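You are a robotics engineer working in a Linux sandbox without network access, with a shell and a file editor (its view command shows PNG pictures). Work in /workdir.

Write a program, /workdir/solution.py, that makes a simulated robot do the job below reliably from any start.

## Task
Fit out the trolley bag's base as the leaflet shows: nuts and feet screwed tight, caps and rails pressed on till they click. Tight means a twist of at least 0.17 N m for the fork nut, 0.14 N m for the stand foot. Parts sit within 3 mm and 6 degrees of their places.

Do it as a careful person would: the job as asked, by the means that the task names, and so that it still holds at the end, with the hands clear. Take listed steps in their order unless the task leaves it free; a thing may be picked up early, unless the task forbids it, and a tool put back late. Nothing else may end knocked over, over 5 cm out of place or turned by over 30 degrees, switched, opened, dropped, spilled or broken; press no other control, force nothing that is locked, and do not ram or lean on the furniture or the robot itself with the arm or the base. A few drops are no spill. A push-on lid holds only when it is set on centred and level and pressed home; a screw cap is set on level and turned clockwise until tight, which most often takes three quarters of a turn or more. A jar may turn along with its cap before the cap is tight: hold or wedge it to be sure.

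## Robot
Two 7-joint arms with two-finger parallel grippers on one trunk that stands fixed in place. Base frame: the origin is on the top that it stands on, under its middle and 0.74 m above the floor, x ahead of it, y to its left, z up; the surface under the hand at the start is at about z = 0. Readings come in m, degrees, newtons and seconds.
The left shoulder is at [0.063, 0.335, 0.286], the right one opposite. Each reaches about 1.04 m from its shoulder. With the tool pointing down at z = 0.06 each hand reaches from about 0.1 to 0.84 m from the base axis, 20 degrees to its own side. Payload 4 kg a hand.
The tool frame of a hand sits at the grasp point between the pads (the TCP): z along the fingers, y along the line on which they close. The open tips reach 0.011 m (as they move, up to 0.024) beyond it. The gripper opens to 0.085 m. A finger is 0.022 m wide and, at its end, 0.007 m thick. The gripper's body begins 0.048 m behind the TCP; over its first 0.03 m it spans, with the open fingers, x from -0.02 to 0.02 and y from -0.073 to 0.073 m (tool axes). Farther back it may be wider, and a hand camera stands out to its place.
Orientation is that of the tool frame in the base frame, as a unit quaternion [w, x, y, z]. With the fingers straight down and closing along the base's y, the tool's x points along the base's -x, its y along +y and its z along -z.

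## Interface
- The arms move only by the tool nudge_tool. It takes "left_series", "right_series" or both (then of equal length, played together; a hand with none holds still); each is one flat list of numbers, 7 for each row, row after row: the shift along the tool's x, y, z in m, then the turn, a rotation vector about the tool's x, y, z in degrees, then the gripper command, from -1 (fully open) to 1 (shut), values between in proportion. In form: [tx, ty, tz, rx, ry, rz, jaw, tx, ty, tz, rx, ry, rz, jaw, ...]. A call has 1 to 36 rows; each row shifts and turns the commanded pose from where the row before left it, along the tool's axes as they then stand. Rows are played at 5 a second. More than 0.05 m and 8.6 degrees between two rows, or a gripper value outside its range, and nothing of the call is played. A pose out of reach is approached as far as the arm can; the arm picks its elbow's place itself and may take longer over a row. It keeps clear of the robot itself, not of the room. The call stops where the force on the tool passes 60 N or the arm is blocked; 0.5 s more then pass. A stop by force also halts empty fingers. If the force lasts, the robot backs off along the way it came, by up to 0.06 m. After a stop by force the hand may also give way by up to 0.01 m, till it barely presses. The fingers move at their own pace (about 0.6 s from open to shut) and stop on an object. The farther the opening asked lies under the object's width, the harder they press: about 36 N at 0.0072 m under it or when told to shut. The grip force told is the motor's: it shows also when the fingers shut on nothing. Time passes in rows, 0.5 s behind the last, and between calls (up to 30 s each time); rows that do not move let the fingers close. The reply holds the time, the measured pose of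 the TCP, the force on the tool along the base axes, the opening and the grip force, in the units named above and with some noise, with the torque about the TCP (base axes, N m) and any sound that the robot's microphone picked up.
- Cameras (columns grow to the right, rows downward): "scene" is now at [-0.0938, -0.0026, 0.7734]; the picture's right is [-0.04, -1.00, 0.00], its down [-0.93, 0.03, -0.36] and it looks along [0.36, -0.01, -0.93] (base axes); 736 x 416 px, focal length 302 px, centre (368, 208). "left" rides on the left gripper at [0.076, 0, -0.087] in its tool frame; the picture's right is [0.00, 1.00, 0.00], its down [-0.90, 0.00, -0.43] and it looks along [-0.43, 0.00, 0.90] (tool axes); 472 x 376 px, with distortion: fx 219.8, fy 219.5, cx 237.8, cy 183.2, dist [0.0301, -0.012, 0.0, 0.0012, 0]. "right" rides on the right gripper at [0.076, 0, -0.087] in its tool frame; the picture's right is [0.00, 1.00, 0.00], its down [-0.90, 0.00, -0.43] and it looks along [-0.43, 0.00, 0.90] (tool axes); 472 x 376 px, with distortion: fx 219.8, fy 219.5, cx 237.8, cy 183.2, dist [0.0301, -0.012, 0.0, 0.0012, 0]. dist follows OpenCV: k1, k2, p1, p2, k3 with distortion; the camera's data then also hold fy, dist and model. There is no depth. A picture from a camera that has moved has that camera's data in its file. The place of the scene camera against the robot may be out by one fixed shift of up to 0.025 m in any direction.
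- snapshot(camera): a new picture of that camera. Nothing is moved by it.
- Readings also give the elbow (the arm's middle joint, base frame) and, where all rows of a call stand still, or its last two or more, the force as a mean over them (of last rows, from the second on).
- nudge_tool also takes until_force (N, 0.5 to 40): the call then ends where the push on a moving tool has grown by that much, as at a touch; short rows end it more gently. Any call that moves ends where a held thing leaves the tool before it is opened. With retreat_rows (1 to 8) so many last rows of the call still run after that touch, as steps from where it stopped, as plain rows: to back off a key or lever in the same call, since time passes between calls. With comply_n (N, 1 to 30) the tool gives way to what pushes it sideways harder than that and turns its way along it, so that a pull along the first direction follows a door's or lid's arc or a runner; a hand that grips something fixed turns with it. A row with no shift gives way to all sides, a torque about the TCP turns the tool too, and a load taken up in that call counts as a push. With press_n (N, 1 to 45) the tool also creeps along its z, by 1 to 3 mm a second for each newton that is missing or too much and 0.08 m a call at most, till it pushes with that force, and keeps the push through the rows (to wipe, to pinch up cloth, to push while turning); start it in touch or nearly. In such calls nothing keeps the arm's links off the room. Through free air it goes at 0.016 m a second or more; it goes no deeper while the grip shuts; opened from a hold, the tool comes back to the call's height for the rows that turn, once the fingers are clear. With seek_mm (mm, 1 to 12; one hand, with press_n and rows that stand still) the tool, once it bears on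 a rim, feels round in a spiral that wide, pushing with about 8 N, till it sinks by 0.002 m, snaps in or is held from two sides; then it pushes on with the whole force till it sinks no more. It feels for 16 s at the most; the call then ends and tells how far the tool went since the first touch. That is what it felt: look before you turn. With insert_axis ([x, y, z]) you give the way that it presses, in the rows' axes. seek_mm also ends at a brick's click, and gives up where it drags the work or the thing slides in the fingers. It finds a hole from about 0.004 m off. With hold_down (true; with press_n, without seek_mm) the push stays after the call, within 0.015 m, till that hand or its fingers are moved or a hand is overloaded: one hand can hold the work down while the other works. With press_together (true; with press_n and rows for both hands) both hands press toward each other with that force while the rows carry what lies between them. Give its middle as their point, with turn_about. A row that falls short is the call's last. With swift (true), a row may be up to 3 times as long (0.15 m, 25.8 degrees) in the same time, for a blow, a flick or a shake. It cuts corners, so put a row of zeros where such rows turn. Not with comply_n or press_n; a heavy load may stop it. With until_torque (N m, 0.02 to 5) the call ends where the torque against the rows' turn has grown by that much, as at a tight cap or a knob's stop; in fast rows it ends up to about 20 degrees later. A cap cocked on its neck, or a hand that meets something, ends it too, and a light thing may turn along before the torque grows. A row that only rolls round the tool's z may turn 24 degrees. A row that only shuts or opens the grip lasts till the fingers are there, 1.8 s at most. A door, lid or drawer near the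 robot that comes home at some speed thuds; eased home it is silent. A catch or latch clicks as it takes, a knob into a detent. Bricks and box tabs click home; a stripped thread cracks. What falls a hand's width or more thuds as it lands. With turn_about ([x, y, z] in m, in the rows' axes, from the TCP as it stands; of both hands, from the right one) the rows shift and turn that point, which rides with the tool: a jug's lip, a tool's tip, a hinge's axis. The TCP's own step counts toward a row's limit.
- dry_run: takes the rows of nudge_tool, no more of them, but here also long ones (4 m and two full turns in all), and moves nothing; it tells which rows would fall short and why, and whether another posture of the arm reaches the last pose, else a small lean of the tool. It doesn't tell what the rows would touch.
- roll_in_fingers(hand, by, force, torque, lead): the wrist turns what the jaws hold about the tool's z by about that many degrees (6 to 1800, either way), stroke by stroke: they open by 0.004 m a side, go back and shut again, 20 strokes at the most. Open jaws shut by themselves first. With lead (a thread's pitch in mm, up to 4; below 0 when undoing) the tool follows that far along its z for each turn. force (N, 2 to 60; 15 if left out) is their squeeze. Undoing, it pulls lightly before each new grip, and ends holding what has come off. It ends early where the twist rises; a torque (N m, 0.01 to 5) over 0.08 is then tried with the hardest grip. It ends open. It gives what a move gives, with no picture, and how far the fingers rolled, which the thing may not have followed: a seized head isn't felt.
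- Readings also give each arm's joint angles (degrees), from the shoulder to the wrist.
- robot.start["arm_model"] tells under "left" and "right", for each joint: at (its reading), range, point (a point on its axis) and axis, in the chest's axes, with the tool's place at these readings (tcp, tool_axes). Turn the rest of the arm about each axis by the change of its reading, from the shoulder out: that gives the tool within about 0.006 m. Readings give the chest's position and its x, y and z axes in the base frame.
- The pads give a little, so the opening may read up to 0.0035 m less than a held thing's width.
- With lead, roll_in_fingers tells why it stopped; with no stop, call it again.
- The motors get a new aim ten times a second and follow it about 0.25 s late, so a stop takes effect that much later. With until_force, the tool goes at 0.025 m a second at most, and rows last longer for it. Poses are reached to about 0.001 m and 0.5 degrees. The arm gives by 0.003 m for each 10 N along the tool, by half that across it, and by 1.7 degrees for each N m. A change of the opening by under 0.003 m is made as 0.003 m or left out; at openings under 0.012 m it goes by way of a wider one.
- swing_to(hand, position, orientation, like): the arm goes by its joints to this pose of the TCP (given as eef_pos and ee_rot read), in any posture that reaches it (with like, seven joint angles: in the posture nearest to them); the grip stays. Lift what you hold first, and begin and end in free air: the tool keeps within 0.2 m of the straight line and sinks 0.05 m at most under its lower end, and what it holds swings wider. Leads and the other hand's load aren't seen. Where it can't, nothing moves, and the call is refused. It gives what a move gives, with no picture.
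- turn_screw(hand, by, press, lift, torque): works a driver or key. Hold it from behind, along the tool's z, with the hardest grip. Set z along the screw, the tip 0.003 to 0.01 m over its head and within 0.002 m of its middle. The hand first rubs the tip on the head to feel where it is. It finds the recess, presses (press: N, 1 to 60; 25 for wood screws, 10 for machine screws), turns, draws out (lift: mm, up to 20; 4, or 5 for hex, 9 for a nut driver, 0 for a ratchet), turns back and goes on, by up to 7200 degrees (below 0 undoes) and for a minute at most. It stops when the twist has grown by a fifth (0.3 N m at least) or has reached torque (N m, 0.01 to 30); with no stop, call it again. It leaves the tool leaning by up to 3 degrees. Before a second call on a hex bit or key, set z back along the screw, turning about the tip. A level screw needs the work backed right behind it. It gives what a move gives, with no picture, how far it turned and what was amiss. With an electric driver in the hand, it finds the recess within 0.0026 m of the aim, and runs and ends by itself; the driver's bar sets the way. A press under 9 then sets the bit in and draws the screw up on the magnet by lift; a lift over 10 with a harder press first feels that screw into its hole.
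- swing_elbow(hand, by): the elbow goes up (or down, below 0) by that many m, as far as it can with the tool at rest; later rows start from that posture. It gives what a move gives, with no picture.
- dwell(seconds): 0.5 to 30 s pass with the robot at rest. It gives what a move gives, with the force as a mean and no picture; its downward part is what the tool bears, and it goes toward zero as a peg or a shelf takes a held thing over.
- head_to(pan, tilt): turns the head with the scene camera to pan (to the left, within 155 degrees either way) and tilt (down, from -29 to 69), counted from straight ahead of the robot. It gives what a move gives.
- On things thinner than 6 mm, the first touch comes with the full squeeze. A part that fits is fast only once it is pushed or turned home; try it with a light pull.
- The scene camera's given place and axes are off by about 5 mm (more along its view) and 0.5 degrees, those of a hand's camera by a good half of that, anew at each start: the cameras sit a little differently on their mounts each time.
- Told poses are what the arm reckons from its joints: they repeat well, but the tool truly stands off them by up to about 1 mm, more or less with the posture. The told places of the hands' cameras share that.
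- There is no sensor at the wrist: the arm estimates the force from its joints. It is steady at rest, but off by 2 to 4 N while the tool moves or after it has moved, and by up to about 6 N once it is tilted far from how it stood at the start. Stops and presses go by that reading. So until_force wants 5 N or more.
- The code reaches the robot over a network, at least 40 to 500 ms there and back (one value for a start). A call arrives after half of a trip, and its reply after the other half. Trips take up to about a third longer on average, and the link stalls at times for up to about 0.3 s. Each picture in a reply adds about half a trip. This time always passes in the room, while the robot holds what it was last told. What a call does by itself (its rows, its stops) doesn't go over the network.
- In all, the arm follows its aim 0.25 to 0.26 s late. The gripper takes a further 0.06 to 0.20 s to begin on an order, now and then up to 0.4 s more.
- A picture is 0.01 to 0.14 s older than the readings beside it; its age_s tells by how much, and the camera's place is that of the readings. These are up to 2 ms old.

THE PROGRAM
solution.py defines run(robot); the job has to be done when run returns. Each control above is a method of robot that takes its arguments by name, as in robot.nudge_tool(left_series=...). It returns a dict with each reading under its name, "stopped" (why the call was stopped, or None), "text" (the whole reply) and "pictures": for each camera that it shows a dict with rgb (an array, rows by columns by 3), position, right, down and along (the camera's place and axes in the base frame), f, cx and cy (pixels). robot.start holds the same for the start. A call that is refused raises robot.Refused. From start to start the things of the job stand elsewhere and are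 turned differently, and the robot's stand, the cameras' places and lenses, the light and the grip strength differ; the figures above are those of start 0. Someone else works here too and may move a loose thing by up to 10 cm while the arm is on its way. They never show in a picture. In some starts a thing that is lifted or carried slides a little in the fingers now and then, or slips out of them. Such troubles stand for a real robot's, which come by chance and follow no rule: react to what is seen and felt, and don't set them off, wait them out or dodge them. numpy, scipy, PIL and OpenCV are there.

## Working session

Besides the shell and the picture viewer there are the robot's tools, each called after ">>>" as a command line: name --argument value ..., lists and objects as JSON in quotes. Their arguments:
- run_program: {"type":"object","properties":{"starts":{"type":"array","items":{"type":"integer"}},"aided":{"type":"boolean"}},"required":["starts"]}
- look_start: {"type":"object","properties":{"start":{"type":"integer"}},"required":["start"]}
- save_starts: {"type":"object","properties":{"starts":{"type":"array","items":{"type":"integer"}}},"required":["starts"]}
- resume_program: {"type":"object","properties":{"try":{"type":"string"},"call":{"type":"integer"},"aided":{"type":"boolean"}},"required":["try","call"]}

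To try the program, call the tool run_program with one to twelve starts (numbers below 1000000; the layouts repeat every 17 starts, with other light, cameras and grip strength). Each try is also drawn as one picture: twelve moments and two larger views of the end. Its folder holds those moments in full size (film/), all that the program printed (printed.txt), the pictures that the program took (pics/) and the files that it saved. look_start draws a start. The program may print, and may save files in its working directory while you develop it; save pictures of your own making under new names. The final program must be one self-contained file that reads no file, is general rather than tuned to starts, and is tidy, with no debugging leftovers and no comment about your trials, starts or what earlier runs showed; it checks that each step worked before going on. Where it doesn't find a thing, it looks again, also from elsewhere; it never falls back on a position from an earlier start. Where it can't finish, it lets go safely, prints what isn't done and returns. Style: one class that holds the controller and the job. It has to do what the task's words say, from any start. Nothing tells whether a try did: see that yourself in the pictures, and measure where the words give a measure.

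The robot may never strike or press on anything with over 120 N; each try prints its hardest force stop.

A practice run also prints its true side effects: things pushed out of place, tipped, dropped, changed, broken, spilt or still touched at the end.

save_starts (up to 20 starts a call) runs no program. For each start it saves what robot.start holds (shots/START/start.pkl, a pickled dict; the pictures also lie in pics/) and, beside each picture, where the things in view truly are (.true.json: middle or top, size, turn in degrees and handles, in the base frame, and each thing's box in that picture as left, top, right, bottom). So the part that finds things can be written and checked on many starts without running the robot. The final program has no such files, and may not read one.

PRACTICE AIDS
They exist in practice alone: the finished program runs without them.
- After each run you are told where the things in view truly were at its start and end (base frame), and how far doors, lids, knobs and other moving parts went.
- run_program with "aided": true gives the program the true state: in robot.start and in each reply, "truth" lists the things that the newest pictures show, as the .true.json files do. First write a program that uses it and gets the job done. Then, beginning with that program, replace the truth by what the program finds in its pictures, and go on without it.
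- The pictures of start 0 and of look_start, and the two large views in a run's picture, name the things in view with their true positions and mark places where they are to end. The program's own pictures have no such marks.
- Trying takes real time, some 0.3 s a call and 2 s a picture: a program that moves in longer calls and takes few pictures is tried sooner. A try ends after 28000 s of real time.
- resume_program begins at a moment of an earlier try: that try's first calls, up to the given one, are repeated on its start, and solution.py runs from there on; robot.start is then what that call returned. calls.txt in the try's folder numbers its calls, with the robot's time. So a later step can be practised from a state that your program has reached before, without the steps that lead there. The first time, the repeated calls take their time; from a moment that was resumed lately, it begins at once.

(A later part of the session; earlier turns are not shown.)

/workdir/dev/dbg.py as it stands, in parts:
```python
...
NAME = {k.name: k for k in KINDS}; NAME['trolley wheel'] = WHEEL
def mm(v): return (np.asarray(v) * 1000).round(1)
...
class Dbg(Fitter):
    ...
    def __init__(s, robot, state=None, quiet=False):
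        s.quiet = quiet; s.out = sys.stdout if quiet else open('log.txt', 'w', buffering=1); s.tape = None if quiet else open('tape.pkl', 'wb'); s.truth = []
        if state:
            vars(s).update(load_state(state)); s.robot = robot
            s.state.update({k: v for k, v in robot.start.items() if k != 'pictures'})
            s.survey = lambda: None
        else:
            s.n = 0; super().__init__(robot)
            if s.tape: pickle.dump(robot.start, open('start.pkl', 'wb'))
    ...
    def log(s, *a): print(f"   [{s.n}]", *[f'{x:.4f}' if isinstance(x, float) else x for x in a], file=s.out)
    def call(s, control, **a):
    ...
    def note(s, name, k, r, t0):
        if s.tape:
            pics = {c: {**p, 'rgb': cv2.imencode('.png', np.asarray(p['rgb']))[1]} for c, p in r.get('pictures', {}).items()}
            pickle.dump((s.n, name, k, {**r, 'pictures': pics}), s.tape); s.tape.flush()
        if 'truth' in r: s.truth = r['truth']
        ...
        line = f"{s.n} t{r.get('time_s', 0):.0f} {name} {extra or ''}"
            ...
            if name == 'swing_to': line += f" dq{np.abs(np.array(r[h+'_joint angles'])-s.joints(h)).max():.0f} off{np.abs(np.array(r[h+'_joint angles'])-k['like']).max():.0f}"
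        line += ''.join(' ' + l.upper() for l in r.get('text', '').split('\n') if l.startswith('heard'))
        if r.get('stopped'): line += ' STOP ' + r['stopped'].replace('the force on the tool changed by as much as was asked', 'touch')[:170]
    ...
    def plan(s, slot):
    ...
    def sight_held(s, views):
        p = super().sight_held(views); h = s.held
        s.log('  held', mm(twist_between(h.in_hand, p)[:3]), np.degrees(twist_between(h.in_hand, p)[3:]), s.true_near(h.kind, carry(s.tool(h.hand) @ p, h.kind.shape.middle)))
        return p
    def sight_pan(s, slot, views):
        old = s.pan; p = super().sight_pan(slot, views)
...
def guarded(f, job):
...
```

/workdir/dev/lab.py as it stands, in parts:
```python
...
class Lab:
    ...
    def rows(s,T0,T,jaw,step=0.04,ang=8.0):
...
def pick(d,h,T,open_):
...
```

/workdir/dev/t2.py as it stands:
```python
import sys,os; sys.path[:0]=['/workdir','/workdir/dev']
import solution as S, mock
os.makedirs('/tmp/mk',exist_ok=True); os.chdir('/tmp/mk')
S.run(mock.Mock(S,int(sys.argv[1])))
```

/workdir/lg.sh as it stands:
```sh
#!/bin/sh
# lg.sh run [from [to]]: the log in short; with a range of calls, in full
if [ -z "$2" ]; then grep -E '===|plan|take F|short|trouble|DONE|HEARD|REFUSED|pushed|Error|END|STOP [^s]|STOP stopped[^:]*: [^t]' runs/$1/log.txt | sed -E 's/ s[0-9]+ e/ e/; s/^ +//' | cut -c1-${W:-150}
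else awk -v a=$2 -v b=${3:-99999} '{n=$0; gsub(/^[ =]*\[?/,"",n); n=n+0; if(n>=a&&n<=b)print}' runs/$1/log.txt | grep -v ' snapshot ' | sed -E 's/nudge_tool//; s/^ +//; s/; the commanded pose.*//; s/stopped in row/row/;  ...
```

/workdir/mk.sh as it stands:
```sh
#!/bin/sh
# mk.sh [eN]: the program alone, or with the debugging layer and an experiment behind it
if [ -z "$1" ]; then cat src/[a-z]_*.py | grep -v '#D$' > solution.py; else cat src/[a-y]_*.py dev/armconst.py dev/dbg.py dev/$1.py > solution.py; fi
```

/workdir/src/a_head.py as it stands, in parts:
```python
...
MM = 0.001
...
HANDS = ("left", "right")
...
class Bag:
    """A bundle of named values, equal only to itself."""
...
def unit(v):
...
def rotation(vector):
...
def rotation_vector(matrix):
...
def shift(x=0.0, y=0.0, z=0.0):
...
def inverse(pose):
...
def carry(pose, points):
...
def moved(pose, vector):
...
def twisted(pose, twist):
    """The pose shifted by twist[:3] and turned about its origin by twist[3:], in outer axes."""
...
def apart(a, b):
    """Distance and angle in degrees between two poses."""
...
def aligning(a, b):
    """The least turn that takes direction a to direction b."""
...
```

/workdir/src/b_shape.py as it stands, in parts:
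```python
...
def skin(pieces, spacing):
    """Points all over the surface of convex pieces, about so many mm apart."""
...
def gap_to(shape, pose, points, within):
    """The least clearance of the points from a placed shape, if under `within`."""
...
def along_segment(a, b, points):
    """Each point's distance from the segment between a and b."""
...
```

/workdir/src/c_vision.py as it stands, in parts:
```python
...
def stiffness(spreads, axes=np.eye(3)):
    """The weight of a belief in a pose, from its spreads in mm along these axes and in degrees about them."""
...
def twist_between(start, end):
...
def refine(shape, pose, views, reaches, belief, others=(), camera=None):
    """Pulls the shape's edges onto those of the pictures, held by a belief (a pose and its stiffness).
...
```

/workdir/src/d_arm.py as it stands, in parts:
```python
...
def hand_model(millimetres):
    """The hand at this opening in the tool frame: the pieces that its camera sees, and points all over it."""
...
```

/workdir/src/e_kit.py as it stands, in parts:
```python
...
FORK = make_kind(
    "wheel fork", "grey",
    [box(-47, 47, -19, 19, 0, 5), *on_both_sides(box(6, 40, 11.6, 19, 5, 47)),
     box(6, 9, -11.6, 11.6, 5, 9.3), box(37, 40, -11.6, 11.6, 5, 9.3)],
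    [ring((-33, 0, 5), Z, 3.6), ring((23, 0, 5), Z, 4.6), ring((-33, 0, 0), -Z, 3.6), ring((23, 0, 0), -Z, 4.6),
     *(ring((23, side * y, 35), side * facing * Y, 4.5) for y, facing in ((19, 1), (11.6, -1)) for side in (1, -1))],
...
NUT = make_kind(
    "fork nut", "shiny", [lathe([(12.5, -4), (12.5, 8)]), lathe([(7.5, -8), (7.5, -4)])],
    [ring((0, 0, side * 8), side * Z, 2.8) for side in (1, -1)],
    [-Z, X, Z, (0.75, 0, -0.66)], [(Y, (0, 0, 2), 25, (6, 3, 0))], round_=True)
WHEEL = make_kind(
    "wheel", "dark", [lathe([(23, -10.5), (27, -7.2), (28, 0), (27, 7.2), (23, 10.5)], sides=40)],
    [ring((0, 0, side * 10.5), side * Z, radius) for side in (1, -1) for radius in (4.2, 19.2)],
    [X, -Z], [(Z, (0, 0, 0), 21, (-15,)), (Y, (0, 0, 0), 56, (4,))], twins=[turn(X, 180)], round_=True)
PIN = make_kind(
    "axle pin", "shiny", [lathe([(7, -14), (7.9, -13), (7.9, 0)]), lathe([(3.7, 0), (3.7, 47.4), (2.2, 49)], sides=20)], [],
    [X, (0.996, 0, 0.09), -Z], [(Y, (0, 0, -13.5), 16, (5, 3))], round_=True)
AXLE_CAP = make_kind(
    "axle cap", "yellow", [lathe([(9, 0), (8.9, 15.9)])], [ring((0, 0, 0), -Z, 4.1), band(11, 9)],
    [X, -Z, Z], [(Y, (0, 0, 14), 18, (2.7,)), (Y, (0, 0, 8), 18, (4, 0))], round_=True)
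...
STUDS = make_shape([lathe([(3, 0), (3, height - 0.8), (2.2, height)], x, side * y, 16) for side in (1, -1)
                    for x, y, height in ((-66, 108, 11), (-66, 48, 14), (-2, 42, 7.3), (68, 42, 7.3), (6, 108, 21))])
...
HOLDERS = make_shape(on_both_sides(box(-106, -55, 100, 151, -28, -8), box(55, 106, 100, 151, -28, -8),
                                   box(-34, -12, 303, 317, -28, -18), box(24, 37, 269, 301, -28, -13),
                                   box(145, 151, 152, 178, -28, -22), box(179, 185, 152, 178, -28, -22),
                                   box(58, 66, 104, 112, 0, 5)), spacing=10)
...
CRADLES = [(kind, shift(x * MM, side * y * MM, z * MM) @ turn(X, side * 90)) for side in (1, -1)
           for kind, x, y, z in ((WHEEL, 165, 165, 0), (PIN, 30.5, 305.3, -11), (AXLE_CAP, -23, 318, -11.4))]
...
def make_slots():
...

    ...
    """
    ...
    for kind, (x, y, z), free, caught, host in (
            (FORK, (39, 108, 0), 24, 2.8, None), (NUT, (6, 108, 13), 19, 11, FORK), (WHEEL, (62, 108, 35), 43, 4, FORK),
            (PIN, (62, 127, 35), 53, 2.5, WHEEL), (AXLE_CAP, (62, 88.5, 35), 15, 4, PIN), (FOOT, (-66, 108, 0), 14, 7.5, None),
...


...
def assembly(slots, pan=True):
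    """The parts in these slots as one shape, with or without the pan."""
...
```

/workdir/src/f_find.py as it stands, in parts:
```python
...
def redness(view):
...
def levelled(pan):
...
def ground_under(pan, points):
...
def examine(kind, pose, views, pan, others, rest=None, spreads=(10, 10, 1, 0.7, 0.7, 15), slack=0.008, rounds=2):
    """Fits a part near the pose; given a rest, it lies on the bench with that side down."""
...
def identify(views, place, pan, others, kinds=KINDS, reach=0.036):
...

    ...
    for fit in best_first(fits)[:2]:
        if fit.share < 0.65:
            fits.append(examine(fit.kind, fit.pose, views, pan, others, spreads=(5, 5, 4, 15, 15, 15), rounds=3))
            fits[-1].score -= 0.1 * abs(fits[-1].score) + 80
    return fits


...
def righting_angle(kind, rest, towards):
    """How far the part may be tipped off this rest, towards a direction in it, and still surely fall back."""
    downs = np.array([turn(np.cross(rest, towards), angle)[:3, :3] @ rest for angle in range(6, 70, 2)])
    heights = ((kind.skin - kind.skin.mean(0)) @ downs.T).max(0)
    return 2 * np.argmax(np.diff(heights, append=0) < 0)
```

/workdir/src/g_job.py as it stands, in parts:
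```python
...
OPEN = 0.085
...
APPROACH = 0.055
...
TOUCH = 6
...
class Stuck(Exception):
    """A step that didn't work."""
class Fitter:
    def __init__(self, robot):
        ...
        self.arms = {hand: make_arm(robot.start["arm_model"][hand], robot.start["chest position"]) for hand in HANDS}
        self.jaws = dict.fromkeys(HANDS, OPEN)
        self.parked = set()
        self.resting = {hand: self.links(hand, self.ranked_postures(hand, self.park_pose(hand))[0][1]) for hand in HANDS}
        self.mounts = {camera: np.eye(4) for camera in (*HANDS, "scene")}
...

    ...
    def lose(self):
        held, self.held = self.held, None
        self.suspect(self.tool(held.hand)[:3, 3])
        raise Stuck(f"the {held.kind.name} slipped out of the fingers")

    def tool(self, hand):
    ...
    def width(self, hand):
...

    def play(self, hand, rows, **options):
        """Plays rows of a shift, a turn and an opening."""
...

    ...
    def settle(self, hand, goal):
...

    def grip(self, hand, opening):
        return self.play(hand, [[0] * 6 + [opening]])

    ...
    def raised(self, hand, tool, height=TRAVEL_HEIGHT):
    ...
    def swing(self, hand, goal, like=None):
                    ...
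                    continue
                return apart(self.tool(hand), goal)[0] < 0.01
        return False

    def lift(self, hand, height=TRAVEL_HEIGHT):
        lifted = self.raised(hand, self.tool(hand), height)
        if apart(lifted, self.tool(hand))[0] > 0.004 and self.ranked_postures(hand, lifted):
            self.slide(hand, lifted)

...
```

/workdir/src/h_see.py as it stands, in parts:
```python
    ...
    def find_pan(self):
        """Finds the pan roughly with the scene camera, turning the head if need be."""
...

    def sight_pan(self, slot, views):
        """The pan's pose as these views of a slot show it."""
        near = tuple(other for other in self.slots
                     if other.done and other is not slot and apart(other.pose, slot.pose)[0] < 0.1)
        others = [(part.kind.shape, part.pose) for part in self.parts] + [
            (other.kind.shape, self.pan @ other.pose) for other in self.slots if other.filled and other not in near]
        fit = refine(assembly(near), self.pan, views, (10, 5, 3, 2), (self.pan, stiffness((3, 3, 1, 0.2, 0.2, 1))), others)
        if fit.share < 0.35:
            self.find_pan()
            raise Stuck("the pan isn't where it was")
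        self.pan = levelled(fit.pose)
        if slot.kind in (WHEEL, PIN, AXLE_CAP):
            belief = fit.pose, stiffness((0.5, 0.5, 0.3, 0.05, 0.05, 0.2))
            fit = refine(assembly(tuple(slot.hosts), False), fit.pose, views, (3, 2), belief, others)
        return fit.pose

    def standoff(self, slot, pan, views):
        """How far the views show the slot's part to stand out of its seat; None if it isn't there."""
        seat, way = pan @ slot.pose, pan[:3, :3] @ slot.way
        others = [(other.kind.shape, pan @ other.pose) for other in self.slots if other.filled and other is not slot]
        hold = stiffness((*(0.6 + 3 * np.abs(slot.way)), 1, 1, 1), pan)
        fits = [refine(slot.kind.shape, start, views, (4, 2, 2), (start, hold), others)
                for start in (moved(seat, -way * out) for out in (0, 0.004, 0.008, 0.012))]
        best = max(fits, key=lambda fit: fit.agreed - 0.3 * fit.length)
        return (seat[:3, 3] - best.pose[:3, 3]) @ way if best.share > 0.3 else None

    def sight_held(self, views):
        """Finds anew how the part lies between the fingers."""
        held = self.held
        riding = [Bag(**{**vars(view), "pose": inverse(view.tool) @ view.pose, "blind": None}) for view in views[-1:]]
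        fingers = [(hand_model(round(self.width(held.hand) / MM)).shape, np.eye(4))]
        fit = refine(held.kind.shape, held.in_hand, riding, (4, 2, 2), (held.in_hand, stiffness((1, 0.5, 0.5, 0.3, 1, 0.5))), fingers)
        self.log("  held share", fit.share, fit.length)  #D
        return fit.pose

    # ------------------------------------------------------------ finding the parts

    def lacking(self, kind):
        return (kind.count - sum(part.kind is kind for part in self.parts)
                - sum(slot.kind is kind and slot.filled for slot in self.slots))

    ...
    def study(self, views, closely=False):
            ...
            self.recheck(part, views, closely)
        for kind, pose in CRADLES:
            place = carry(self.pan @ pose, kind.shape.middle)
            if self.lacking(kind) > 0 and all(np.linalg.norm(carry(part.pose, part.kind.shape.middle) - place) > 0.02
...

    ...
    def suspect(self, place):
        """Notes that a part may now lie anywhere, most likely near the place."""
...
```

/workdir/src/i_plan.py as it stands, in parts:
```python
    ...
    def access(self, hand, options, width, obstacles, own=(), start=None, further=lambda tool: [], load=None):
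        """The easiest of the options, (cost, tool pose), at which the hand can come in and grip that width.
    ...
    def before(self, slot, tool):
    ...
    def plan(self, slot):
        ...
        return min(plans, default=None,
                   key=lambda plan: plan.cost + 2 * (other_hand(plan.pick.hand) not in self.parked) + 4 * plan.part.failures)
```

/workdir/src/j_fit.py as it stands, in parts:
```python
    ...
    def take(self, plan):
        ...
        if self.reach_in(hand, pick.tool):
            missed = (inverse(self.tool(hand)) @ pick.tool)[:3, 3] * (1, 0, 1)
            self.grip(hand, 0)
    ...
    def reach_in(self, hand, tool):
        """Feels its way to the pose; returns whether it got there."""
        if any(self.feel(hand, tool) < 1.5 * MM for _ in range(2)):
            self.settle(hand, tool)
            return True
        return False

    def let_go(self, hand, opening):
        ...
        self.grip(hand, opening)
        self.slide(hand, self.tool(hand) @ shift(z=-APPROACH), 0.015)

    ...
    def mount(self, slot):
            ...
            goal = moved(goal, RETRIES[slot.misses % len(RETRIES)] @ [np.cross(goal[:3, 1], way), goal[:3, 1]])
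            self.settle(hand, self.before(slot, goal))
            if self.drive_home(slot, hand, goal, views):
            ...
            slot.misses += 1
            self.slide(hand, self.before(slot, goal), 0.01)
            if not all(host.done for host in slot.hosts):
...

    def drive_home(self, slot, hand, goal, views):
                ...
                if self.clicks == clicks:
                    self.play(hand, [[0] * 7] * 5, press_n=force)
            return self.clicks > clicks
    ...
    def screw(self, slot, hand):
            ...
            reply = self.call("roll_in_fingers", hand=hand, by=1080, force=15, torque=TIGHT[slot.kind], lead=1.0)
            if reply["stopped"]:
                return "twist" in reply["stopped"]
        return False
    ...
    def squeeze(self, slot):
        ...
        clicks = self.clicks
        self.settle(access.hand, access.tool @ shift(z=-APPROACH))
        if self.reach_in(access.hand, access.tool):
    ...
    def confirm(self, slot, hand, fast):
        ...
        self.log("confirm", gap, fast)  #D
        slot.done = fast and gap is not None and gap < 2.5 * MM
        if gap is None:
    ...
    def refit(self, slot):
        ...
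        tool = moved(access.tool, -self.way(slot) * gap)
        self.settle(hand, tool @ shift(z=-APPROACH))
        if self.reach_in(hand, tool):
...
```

```bash
cd /workdir && cat > ed.py <<'EOF'
def sub(name, *pairs):
    import glob
    p = glob.glob(f'/workdir/src/{name}_*.py')[0] if len(name) == 1 else '/workdir/' + name
    s = open(p).read()
    for a, b in zip(pairs[::2], pairs[1::2]):
        assert s.count(a) == 1, (name, s.count(a), a)
        s = s.replace(a, b)
    open(p, 'w').write(s)
def between(name, start, end, new):
    import glob
    p = glob.glob(f'/workdir/src/{name}_*.py')[0] if len(name) == 1 else '/workdir/' + name
    s = open(p).read(); assert s.count(start) == 1, (s.count(start), start)
    i = s.index(start); j = s.index(end, i + len(start)) if end else len(s)
    open(p, 'w').write(s[:i] + new + s[j:])
EOF
python3 - <<'EOF'
from ed import *
sub('g',"""        self.jaws = dict.fromkeys(HANDS, OPEN)
""","""        self.jaws = dict.fromkeys(HANDS, OPEN)
        self.aims = {hand: self.tool(hand) for hand in HANDS}
""")
between('g','    def play(','    def grip(','''    def note_aim(self, hand, pose):
        """Notes where the arm is told to be, which is finer than its readings unless it didn't get there."""
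        distance, angle = apart(pose, self.tool(hand))
        self.aims[hand] = pose if distance < 3 * MM and angle < 2 else self.tool(hand)

    def play(self, hand, rows, **options):
        """Plays rows of a shift, a turn and an opening."""
        self.parked.discard(hand)
        for first in range(0, len(rows), 36):
            batch = np.array(rows[first:first + 36], float)
            self.jaws[hand] = batch[-1, 6]
            batch[:, 6] = np.clip(1 - 2 * batch[:, 6] / OPEN, -1, 1)
            reply = self.call("nudge_tool", **{hand + "_series": batch.ravel().tolist()}, **options)
            if reply["stopped"]:
                break
        return reply

    def slide(self, hand, goal, step=0.025, opening=None, **options):
        """Moves in a straight line; returns why it stopped short, if it did."""
        start = self.aims[hand]
        change = inverse(start) @ goal
        spin = rotation_vector(change)
        count = max(1, math.ceil(max(np.linalg.norm(change[:3, 3]) / step, np.degrees(np.linalg.norm(spin)) / 8)))
        opening = self.jaws[hand] if opening is None else opening
        stopped = self.play(hand, [[*rotation(-spin * k / count) @ change[:3, 3] / count, *np.degrees(spin) / count, opening]
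                                   for k in range(count)], **options)["stopped"]
        way = twist_between(start, goal)
        got = twist_between(start, self.tool(hand))[:3] @ way[:3] / (way[:3] @ way[:3] + 1e-12)
        self.note_aim(hand, twisted(start, way * got) if stopped else goal)
        return stopped

    def feel(self, hand, goal, step=0.005):
        """Moves in a straight line till something is touched; returns how far short of the goal it ends."""
        way = unit(goal[:3, 3] - self.aims[hand][:3, 3])
        self.slide(hand, goal, step, until_force=TOUCH)
        return (goal[:3, 3] - self.tool(hand)[:3, 3]) @ way

    def press(self, hand, force):
        self.play(hand, [[0] * 7] * 5, press_n=force)
        self.aims[hand] = self.aims[hand] @ shift(z=(inverse(self.aims[hand]) @ self.tool(hand))[2, 3])

''')
sub('g',"""                return apart(self.tool(hand), goal)[0] < 0.01
""","""                self.note_aim(hand, goal)
                return apart(self.tool(hand), goal)[0] < 0.01
""",
"""        lifted = self.raised(hand, self.tool(hand), height)
        if apart(lifted, self.tool(hand))[0] > 0.004""","""        lifted = self.raised(hand, self.aims[hand], height)
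        if apart(lifted, self.aims[hand])[0] > 0.004""",
"""        self.suspect(self.tool(held.hand)[:3, 3])
""","""        self.aims[held.hand] = self.tool(held.hand)
        self.suspect(self.tool(held.hand)[:3, 3])
""")
sub('e','(NUT, (6, 108, 13), 19, 11, FORK)','(NUT, (6, 108, 14), 18, 11, FORK)')
between('h','    def sight_pan(','    # ------------------------------------------------------------ finding the parts','''    def sight_pan(self, slot, views):
        """The pan's pose as these views of a slot show it."""
        near = tuple(other for other in self.slots
                     if other.done and other is not slot and apart(other.pose, slot.pose)[0] < 0.1)
        others = [(part.kind.shape, part.pose) for part in self.parts] + [
            (other.kind.shape, self.pan @ other.pose) for other in self.slots if other.filled and other not in near]
        red = [Bag(**{**vars(view), "matter": redness(view)}) for view in views]
        fit = max((refine(assembly(near), self.pan, red, reaches, (self.pan, stiffness((3, 3, 0.6, 0.1, 0.1, 1))), others)
                   for reaches in ((3, 2, 2), (12, 6, 3, 2))), key=lambda fit: fit.share - apart(fit.pose, self.pan)[0] / 0.1)
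        self.log("  pan share", fit.share, fit.length)  #D
        if fit.share < 0.35:
            self.find_pan()
            raise Stuck("the pan isn't where it was")
        self.pan = levelled(fit.pose)
        if slot.kind in (WHEEL, PIN, AXLE_CAP):
            belief = fit.pose, stiffness((0.5, 0.5, 0.3, 0.05, 0.05, 0.2))
            plain = [Bag(**{**vars(view), "matter": None}) for view in views]
            fit = refine(assembly(tuple(slot.hosts), False), fit.pose, plain, (3, 2), belief, others)
        return fit.pose

    def standoff(self, slot, pan, views):
        """How far the views show the slot's part to stand out of its seat; None if it isn't there."""
        seat, way = pan @ slot.pose, pan[:3, :3] @ slot.way
        others = [(other.kind.shape, pan @ other.pose) for other in self.slots if other.filled and other is not slot]
        hold, plain = stiffness((0.6, 0.6, 0.6, 1, 1, 1)), [Bag(**{**vars(view), "matter": None}) for view in views]
        fits = [refine(slot.kind.shape, start, plain, (2, 2), (start, hold), others)
                for start in (moved(seat, -way * out) for out in np.arange(0, 15, 2) * MM)]
        self.log("  standoff", np.array([fit.share for fit in fits]), fits[0].length)  #D
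        best = max(fits, key=lambda fit: fit.share + 0.05 * (fit is fits[0]))
        return (seat[:3, 3] - best.pose[:3, 3]) @ way if best.share > 0.3 else None

    def sight_held(self, views):
        """Finds anew how the part lies between the fingers, where it may have slid down."""
        held, view = self.held, views[-1]
        riding = [Bag(**{**vars(view), "pose": inverse(view.tool) @ view.pose, "blind": None, "matter": None})]
        fingers = [(hand_model(round(self.width(held.hand) / MM)).shape, np.eye(4))]
        down = unit(-view.tool[2, :3] * (1, 0, 1) + 1e-6 * Z)
        fits = [refine(held.kind.shape, held.in_hand, riding, (3, 2, 2), (held.in_hand, stiffness((0.7, 0.5, 0.4, 0.3, 1, 0.5))), fingers)]
        for slid in (0.002, 0.005, 0.008):
            start = moved(held.in_hand, down * slid)
            fits.append(refine(held.kind.shape, start, riding, (4, 2, 2),
                               (start, stiffness((0.7, 0.5, 3, 0.3, 4, 0.5), aligning(Z, down))), fingers))
        best = max(fits, key=lambda fit: fit.share)
        self.log("  held share", np.array([fit.share for fit in fits]), fits[0].length)  #D
        if best.share > 0.4 and apart(best.pose, held.in_hand)[0] > 2 * MM and best.share > fits[0].share - 0.02:
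            held.in_hand = best.pose
            return best.pose
        return fits[0].pose

''')
sub('j',"""        if any(self.feel(hand, tool) < 1.5 * MM for _ in range(2)):
            self.settle(hand, tool)
            return True
        return False
""","""        return any(self.feel(hand, tool) < 1.5 * MM for _ in range(2))
""",
"self.slide(hand, self.tool(hand) @ shift(z=-APPROACH), 0.015)","self.slide(hand, self.aims[hand] @ shift(z=-APPROACH), 0.015)",
"self.settle(hand, self.before(slot, goal))","self.slide(hand, self.before(slot, goal), 0.01)",
"self.play(hand, [[0] * 7] * 5, press_n=force)","self.press(hand, force)",
"self.settle(access.hand, access.tool @ shift(z=-APPROACH))","self.slide(access.hand, access.tool @ shift(z=-APPROACH))",
"self.settle(hand, tool @ shift(z=-APPROACH))","self.slide(hand, tool @ shift(z=-APPROACH))",
"""            if reply["stopped"]:
                return "twist\"""","""            self.aims[hand] = self.tool(hand)
            if reply["stopped"]:
                return "twist\"""",
"gap < 2.5 * MM","gap < (4 if slot.way[2] else 2.5) * MM",
"missed = (inverse(self.tool(hand)) @ pick.tool)[:3, 3] * (1, 0, 1)","missed = (inverse(self.aims[hand]) @ pick.tool)[:3, 3] * (1, 0, 1)")
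sub('f',"""        if fit.share < 0.65:
            fits.append(examine(fit.kind, fit.pose, views, pan, others, spreads=(5, 5, 4, 15, 15, 15), rounds=3))
""","""        points = carry(fit.pose, fit.kind.skin)
        props = [(HOLDERS, pan), (STUDS, pan), *others[1:]]
        if fit.share < 0.65 and (np.ptp(ground_under(pan, np.vstack([points + 0.004 * way for way in (X, -X, Y, -Y)]))) > 0
                                 or any(gap_to(*prop, points, 0.004) < 0.004 for prop in props)
                                 or any(along_segment(a, b, points).min() < radius + 0.004 for a, b, radius in views[0].links)):
            fits.append(examine(fit.kind, fit.pose, views, pan, others, spreads=(5, 5, 4, 15, 15, 15), rounds=3))
""",
"""    for kind, pose in CRADLES:
        if kind in kinds and""","""    for fit in fits:
        fit.score -= 0.12 * abs(fit.score) * (fit.rest @ fit.kind.rests[0] < 0.99)
    for kind, pose in CRADLES:
        if kind in kinds and""")
sub('i',"+ 4 * plan.part.failures)","+ 4 * plan.part.failures\n                   + 8 * (plan.part.share < 0.5))")
sub('f',"range(6, 70, 2)])\n    heights = ((kind.skin - kind.skin.mean(0)) @ downs.T).max(0)\n    return 2 * np.argmax(np.diff(heights, append=0) < 0)","range(0, 70, 2)])\n    heights = ((kind.skin - kind.skin.mean(0)) @ downs.T).max(0)\n    return 2 * np.argmax(np.diff(heights[3:], append=0) < 0) - 2")
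sub('dev/dbg.py',"""        line += ''.join(' ' + l.upper()""","""        if s.held and 'truth' in r and h == s.held.hand and h + '_eef_pos' in r:
            c = [t for t in s.truth if NAME.get(t['name']) is s.held.kind]; p = carry(T @ s.held.in_hand, s.held.kind.shape.middle)
            if c: t = min(c, key=lambda t: np.linalg.norm(t['centre'] - p)); line += f" H{mm((t['centre'] - p) @ T[:3,:3])}t{t['tilt']}"
        line += ''.join(' ' + l.upper()""",
"""        p = super().sight_held(views); h = s.held
        s.log('  held', mm(twist_between(h.in_hand, p)[:3]), np.degrees(twist_between(h.in_hand, p)[3:]),""","""        h = s.held; old = h.in_hand; p = super().sight_held(views)
        s.log('  held' if old is h.in_hand else '  SLID', mm(twist_between(old, p)[:3]), np.degrees(twist_between(old, p)[3:]),""",
"""            s.survey = lambda: None""","""            s.survey = lambda: None
            if not hasattr(s, 'aims'): s.aims = {h: s.tool(h) for h in HANDS}""")
EOF
cat > dev/full.py <<'EOF'
class Run(Dbg):
    def next_slot(s):
        if os.path.exists('/workdir/stop') or s.state['time_s'] > LIMIT: return None
        for x in s.slots:
            if x.tries >= TRIES: x.tries = 99
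        return super().next_slot()
LIMIT, TRIES = 2300, 4
def run(robot):
    f = Run(robot); import builtins; P = builtins.print; globals()['print'] = lambda *a, **k: P(*a, **{'file': f.out, **k})
    guarded(f, f.run); P(''.join('+' if x.done else '-' for x in f.slots), round(f.state['time_s']))
EOF
sed -i 's/|pushed|/|pushed|SLID|/' lg.sh
./mk.sh full; timeout 100 python3 dev/t2.py 0; tail -3 /tmp/mk/log.txt; python3 dev/s1.py 2 3 5 6 8 16
```

```text
----------------- 532
Not done: the handle cap on the right; it is not fast in its place.
   [364] END cpu 68.4477
t532 cpu68
2 17 16 1.0 7.4s min 378.88 0.40 0.49
     EXTRA handle cap[ 109 -403    5]z1.00 s379 c0.72 e0.63 g1.9
3 17 17 0.9 8.9s min 523.73 0.42 0.55
5 17 16 0.8 7.5s min 449.33 0.37 0.56
     EXTRA handle cap[ 181 -327   16]z1.00 s592 c0.76 e0.65 g1.7
6 17 16 0.9 8.7s min 458.21 0.39 0.65
     EXTRA handle cap[ 200 -399    7]z1.00 s570 c0.83 e0.68 g1.7
8 18 17 0.9 10.0s min 369.56 0.39 0.67
     EXTRA grab handle[103 369   5]z-0.02 s453 c0.85 e0.74 g1.5
16 17 17 0.8 7.4s min 203.06 0.47 0.63
     MISS fork nut [0.172, 0.459, 0.012] T53
     EXTRA handle cap[173 456  13]z0.21 s203 c0.81 e0.72 g1.7
```

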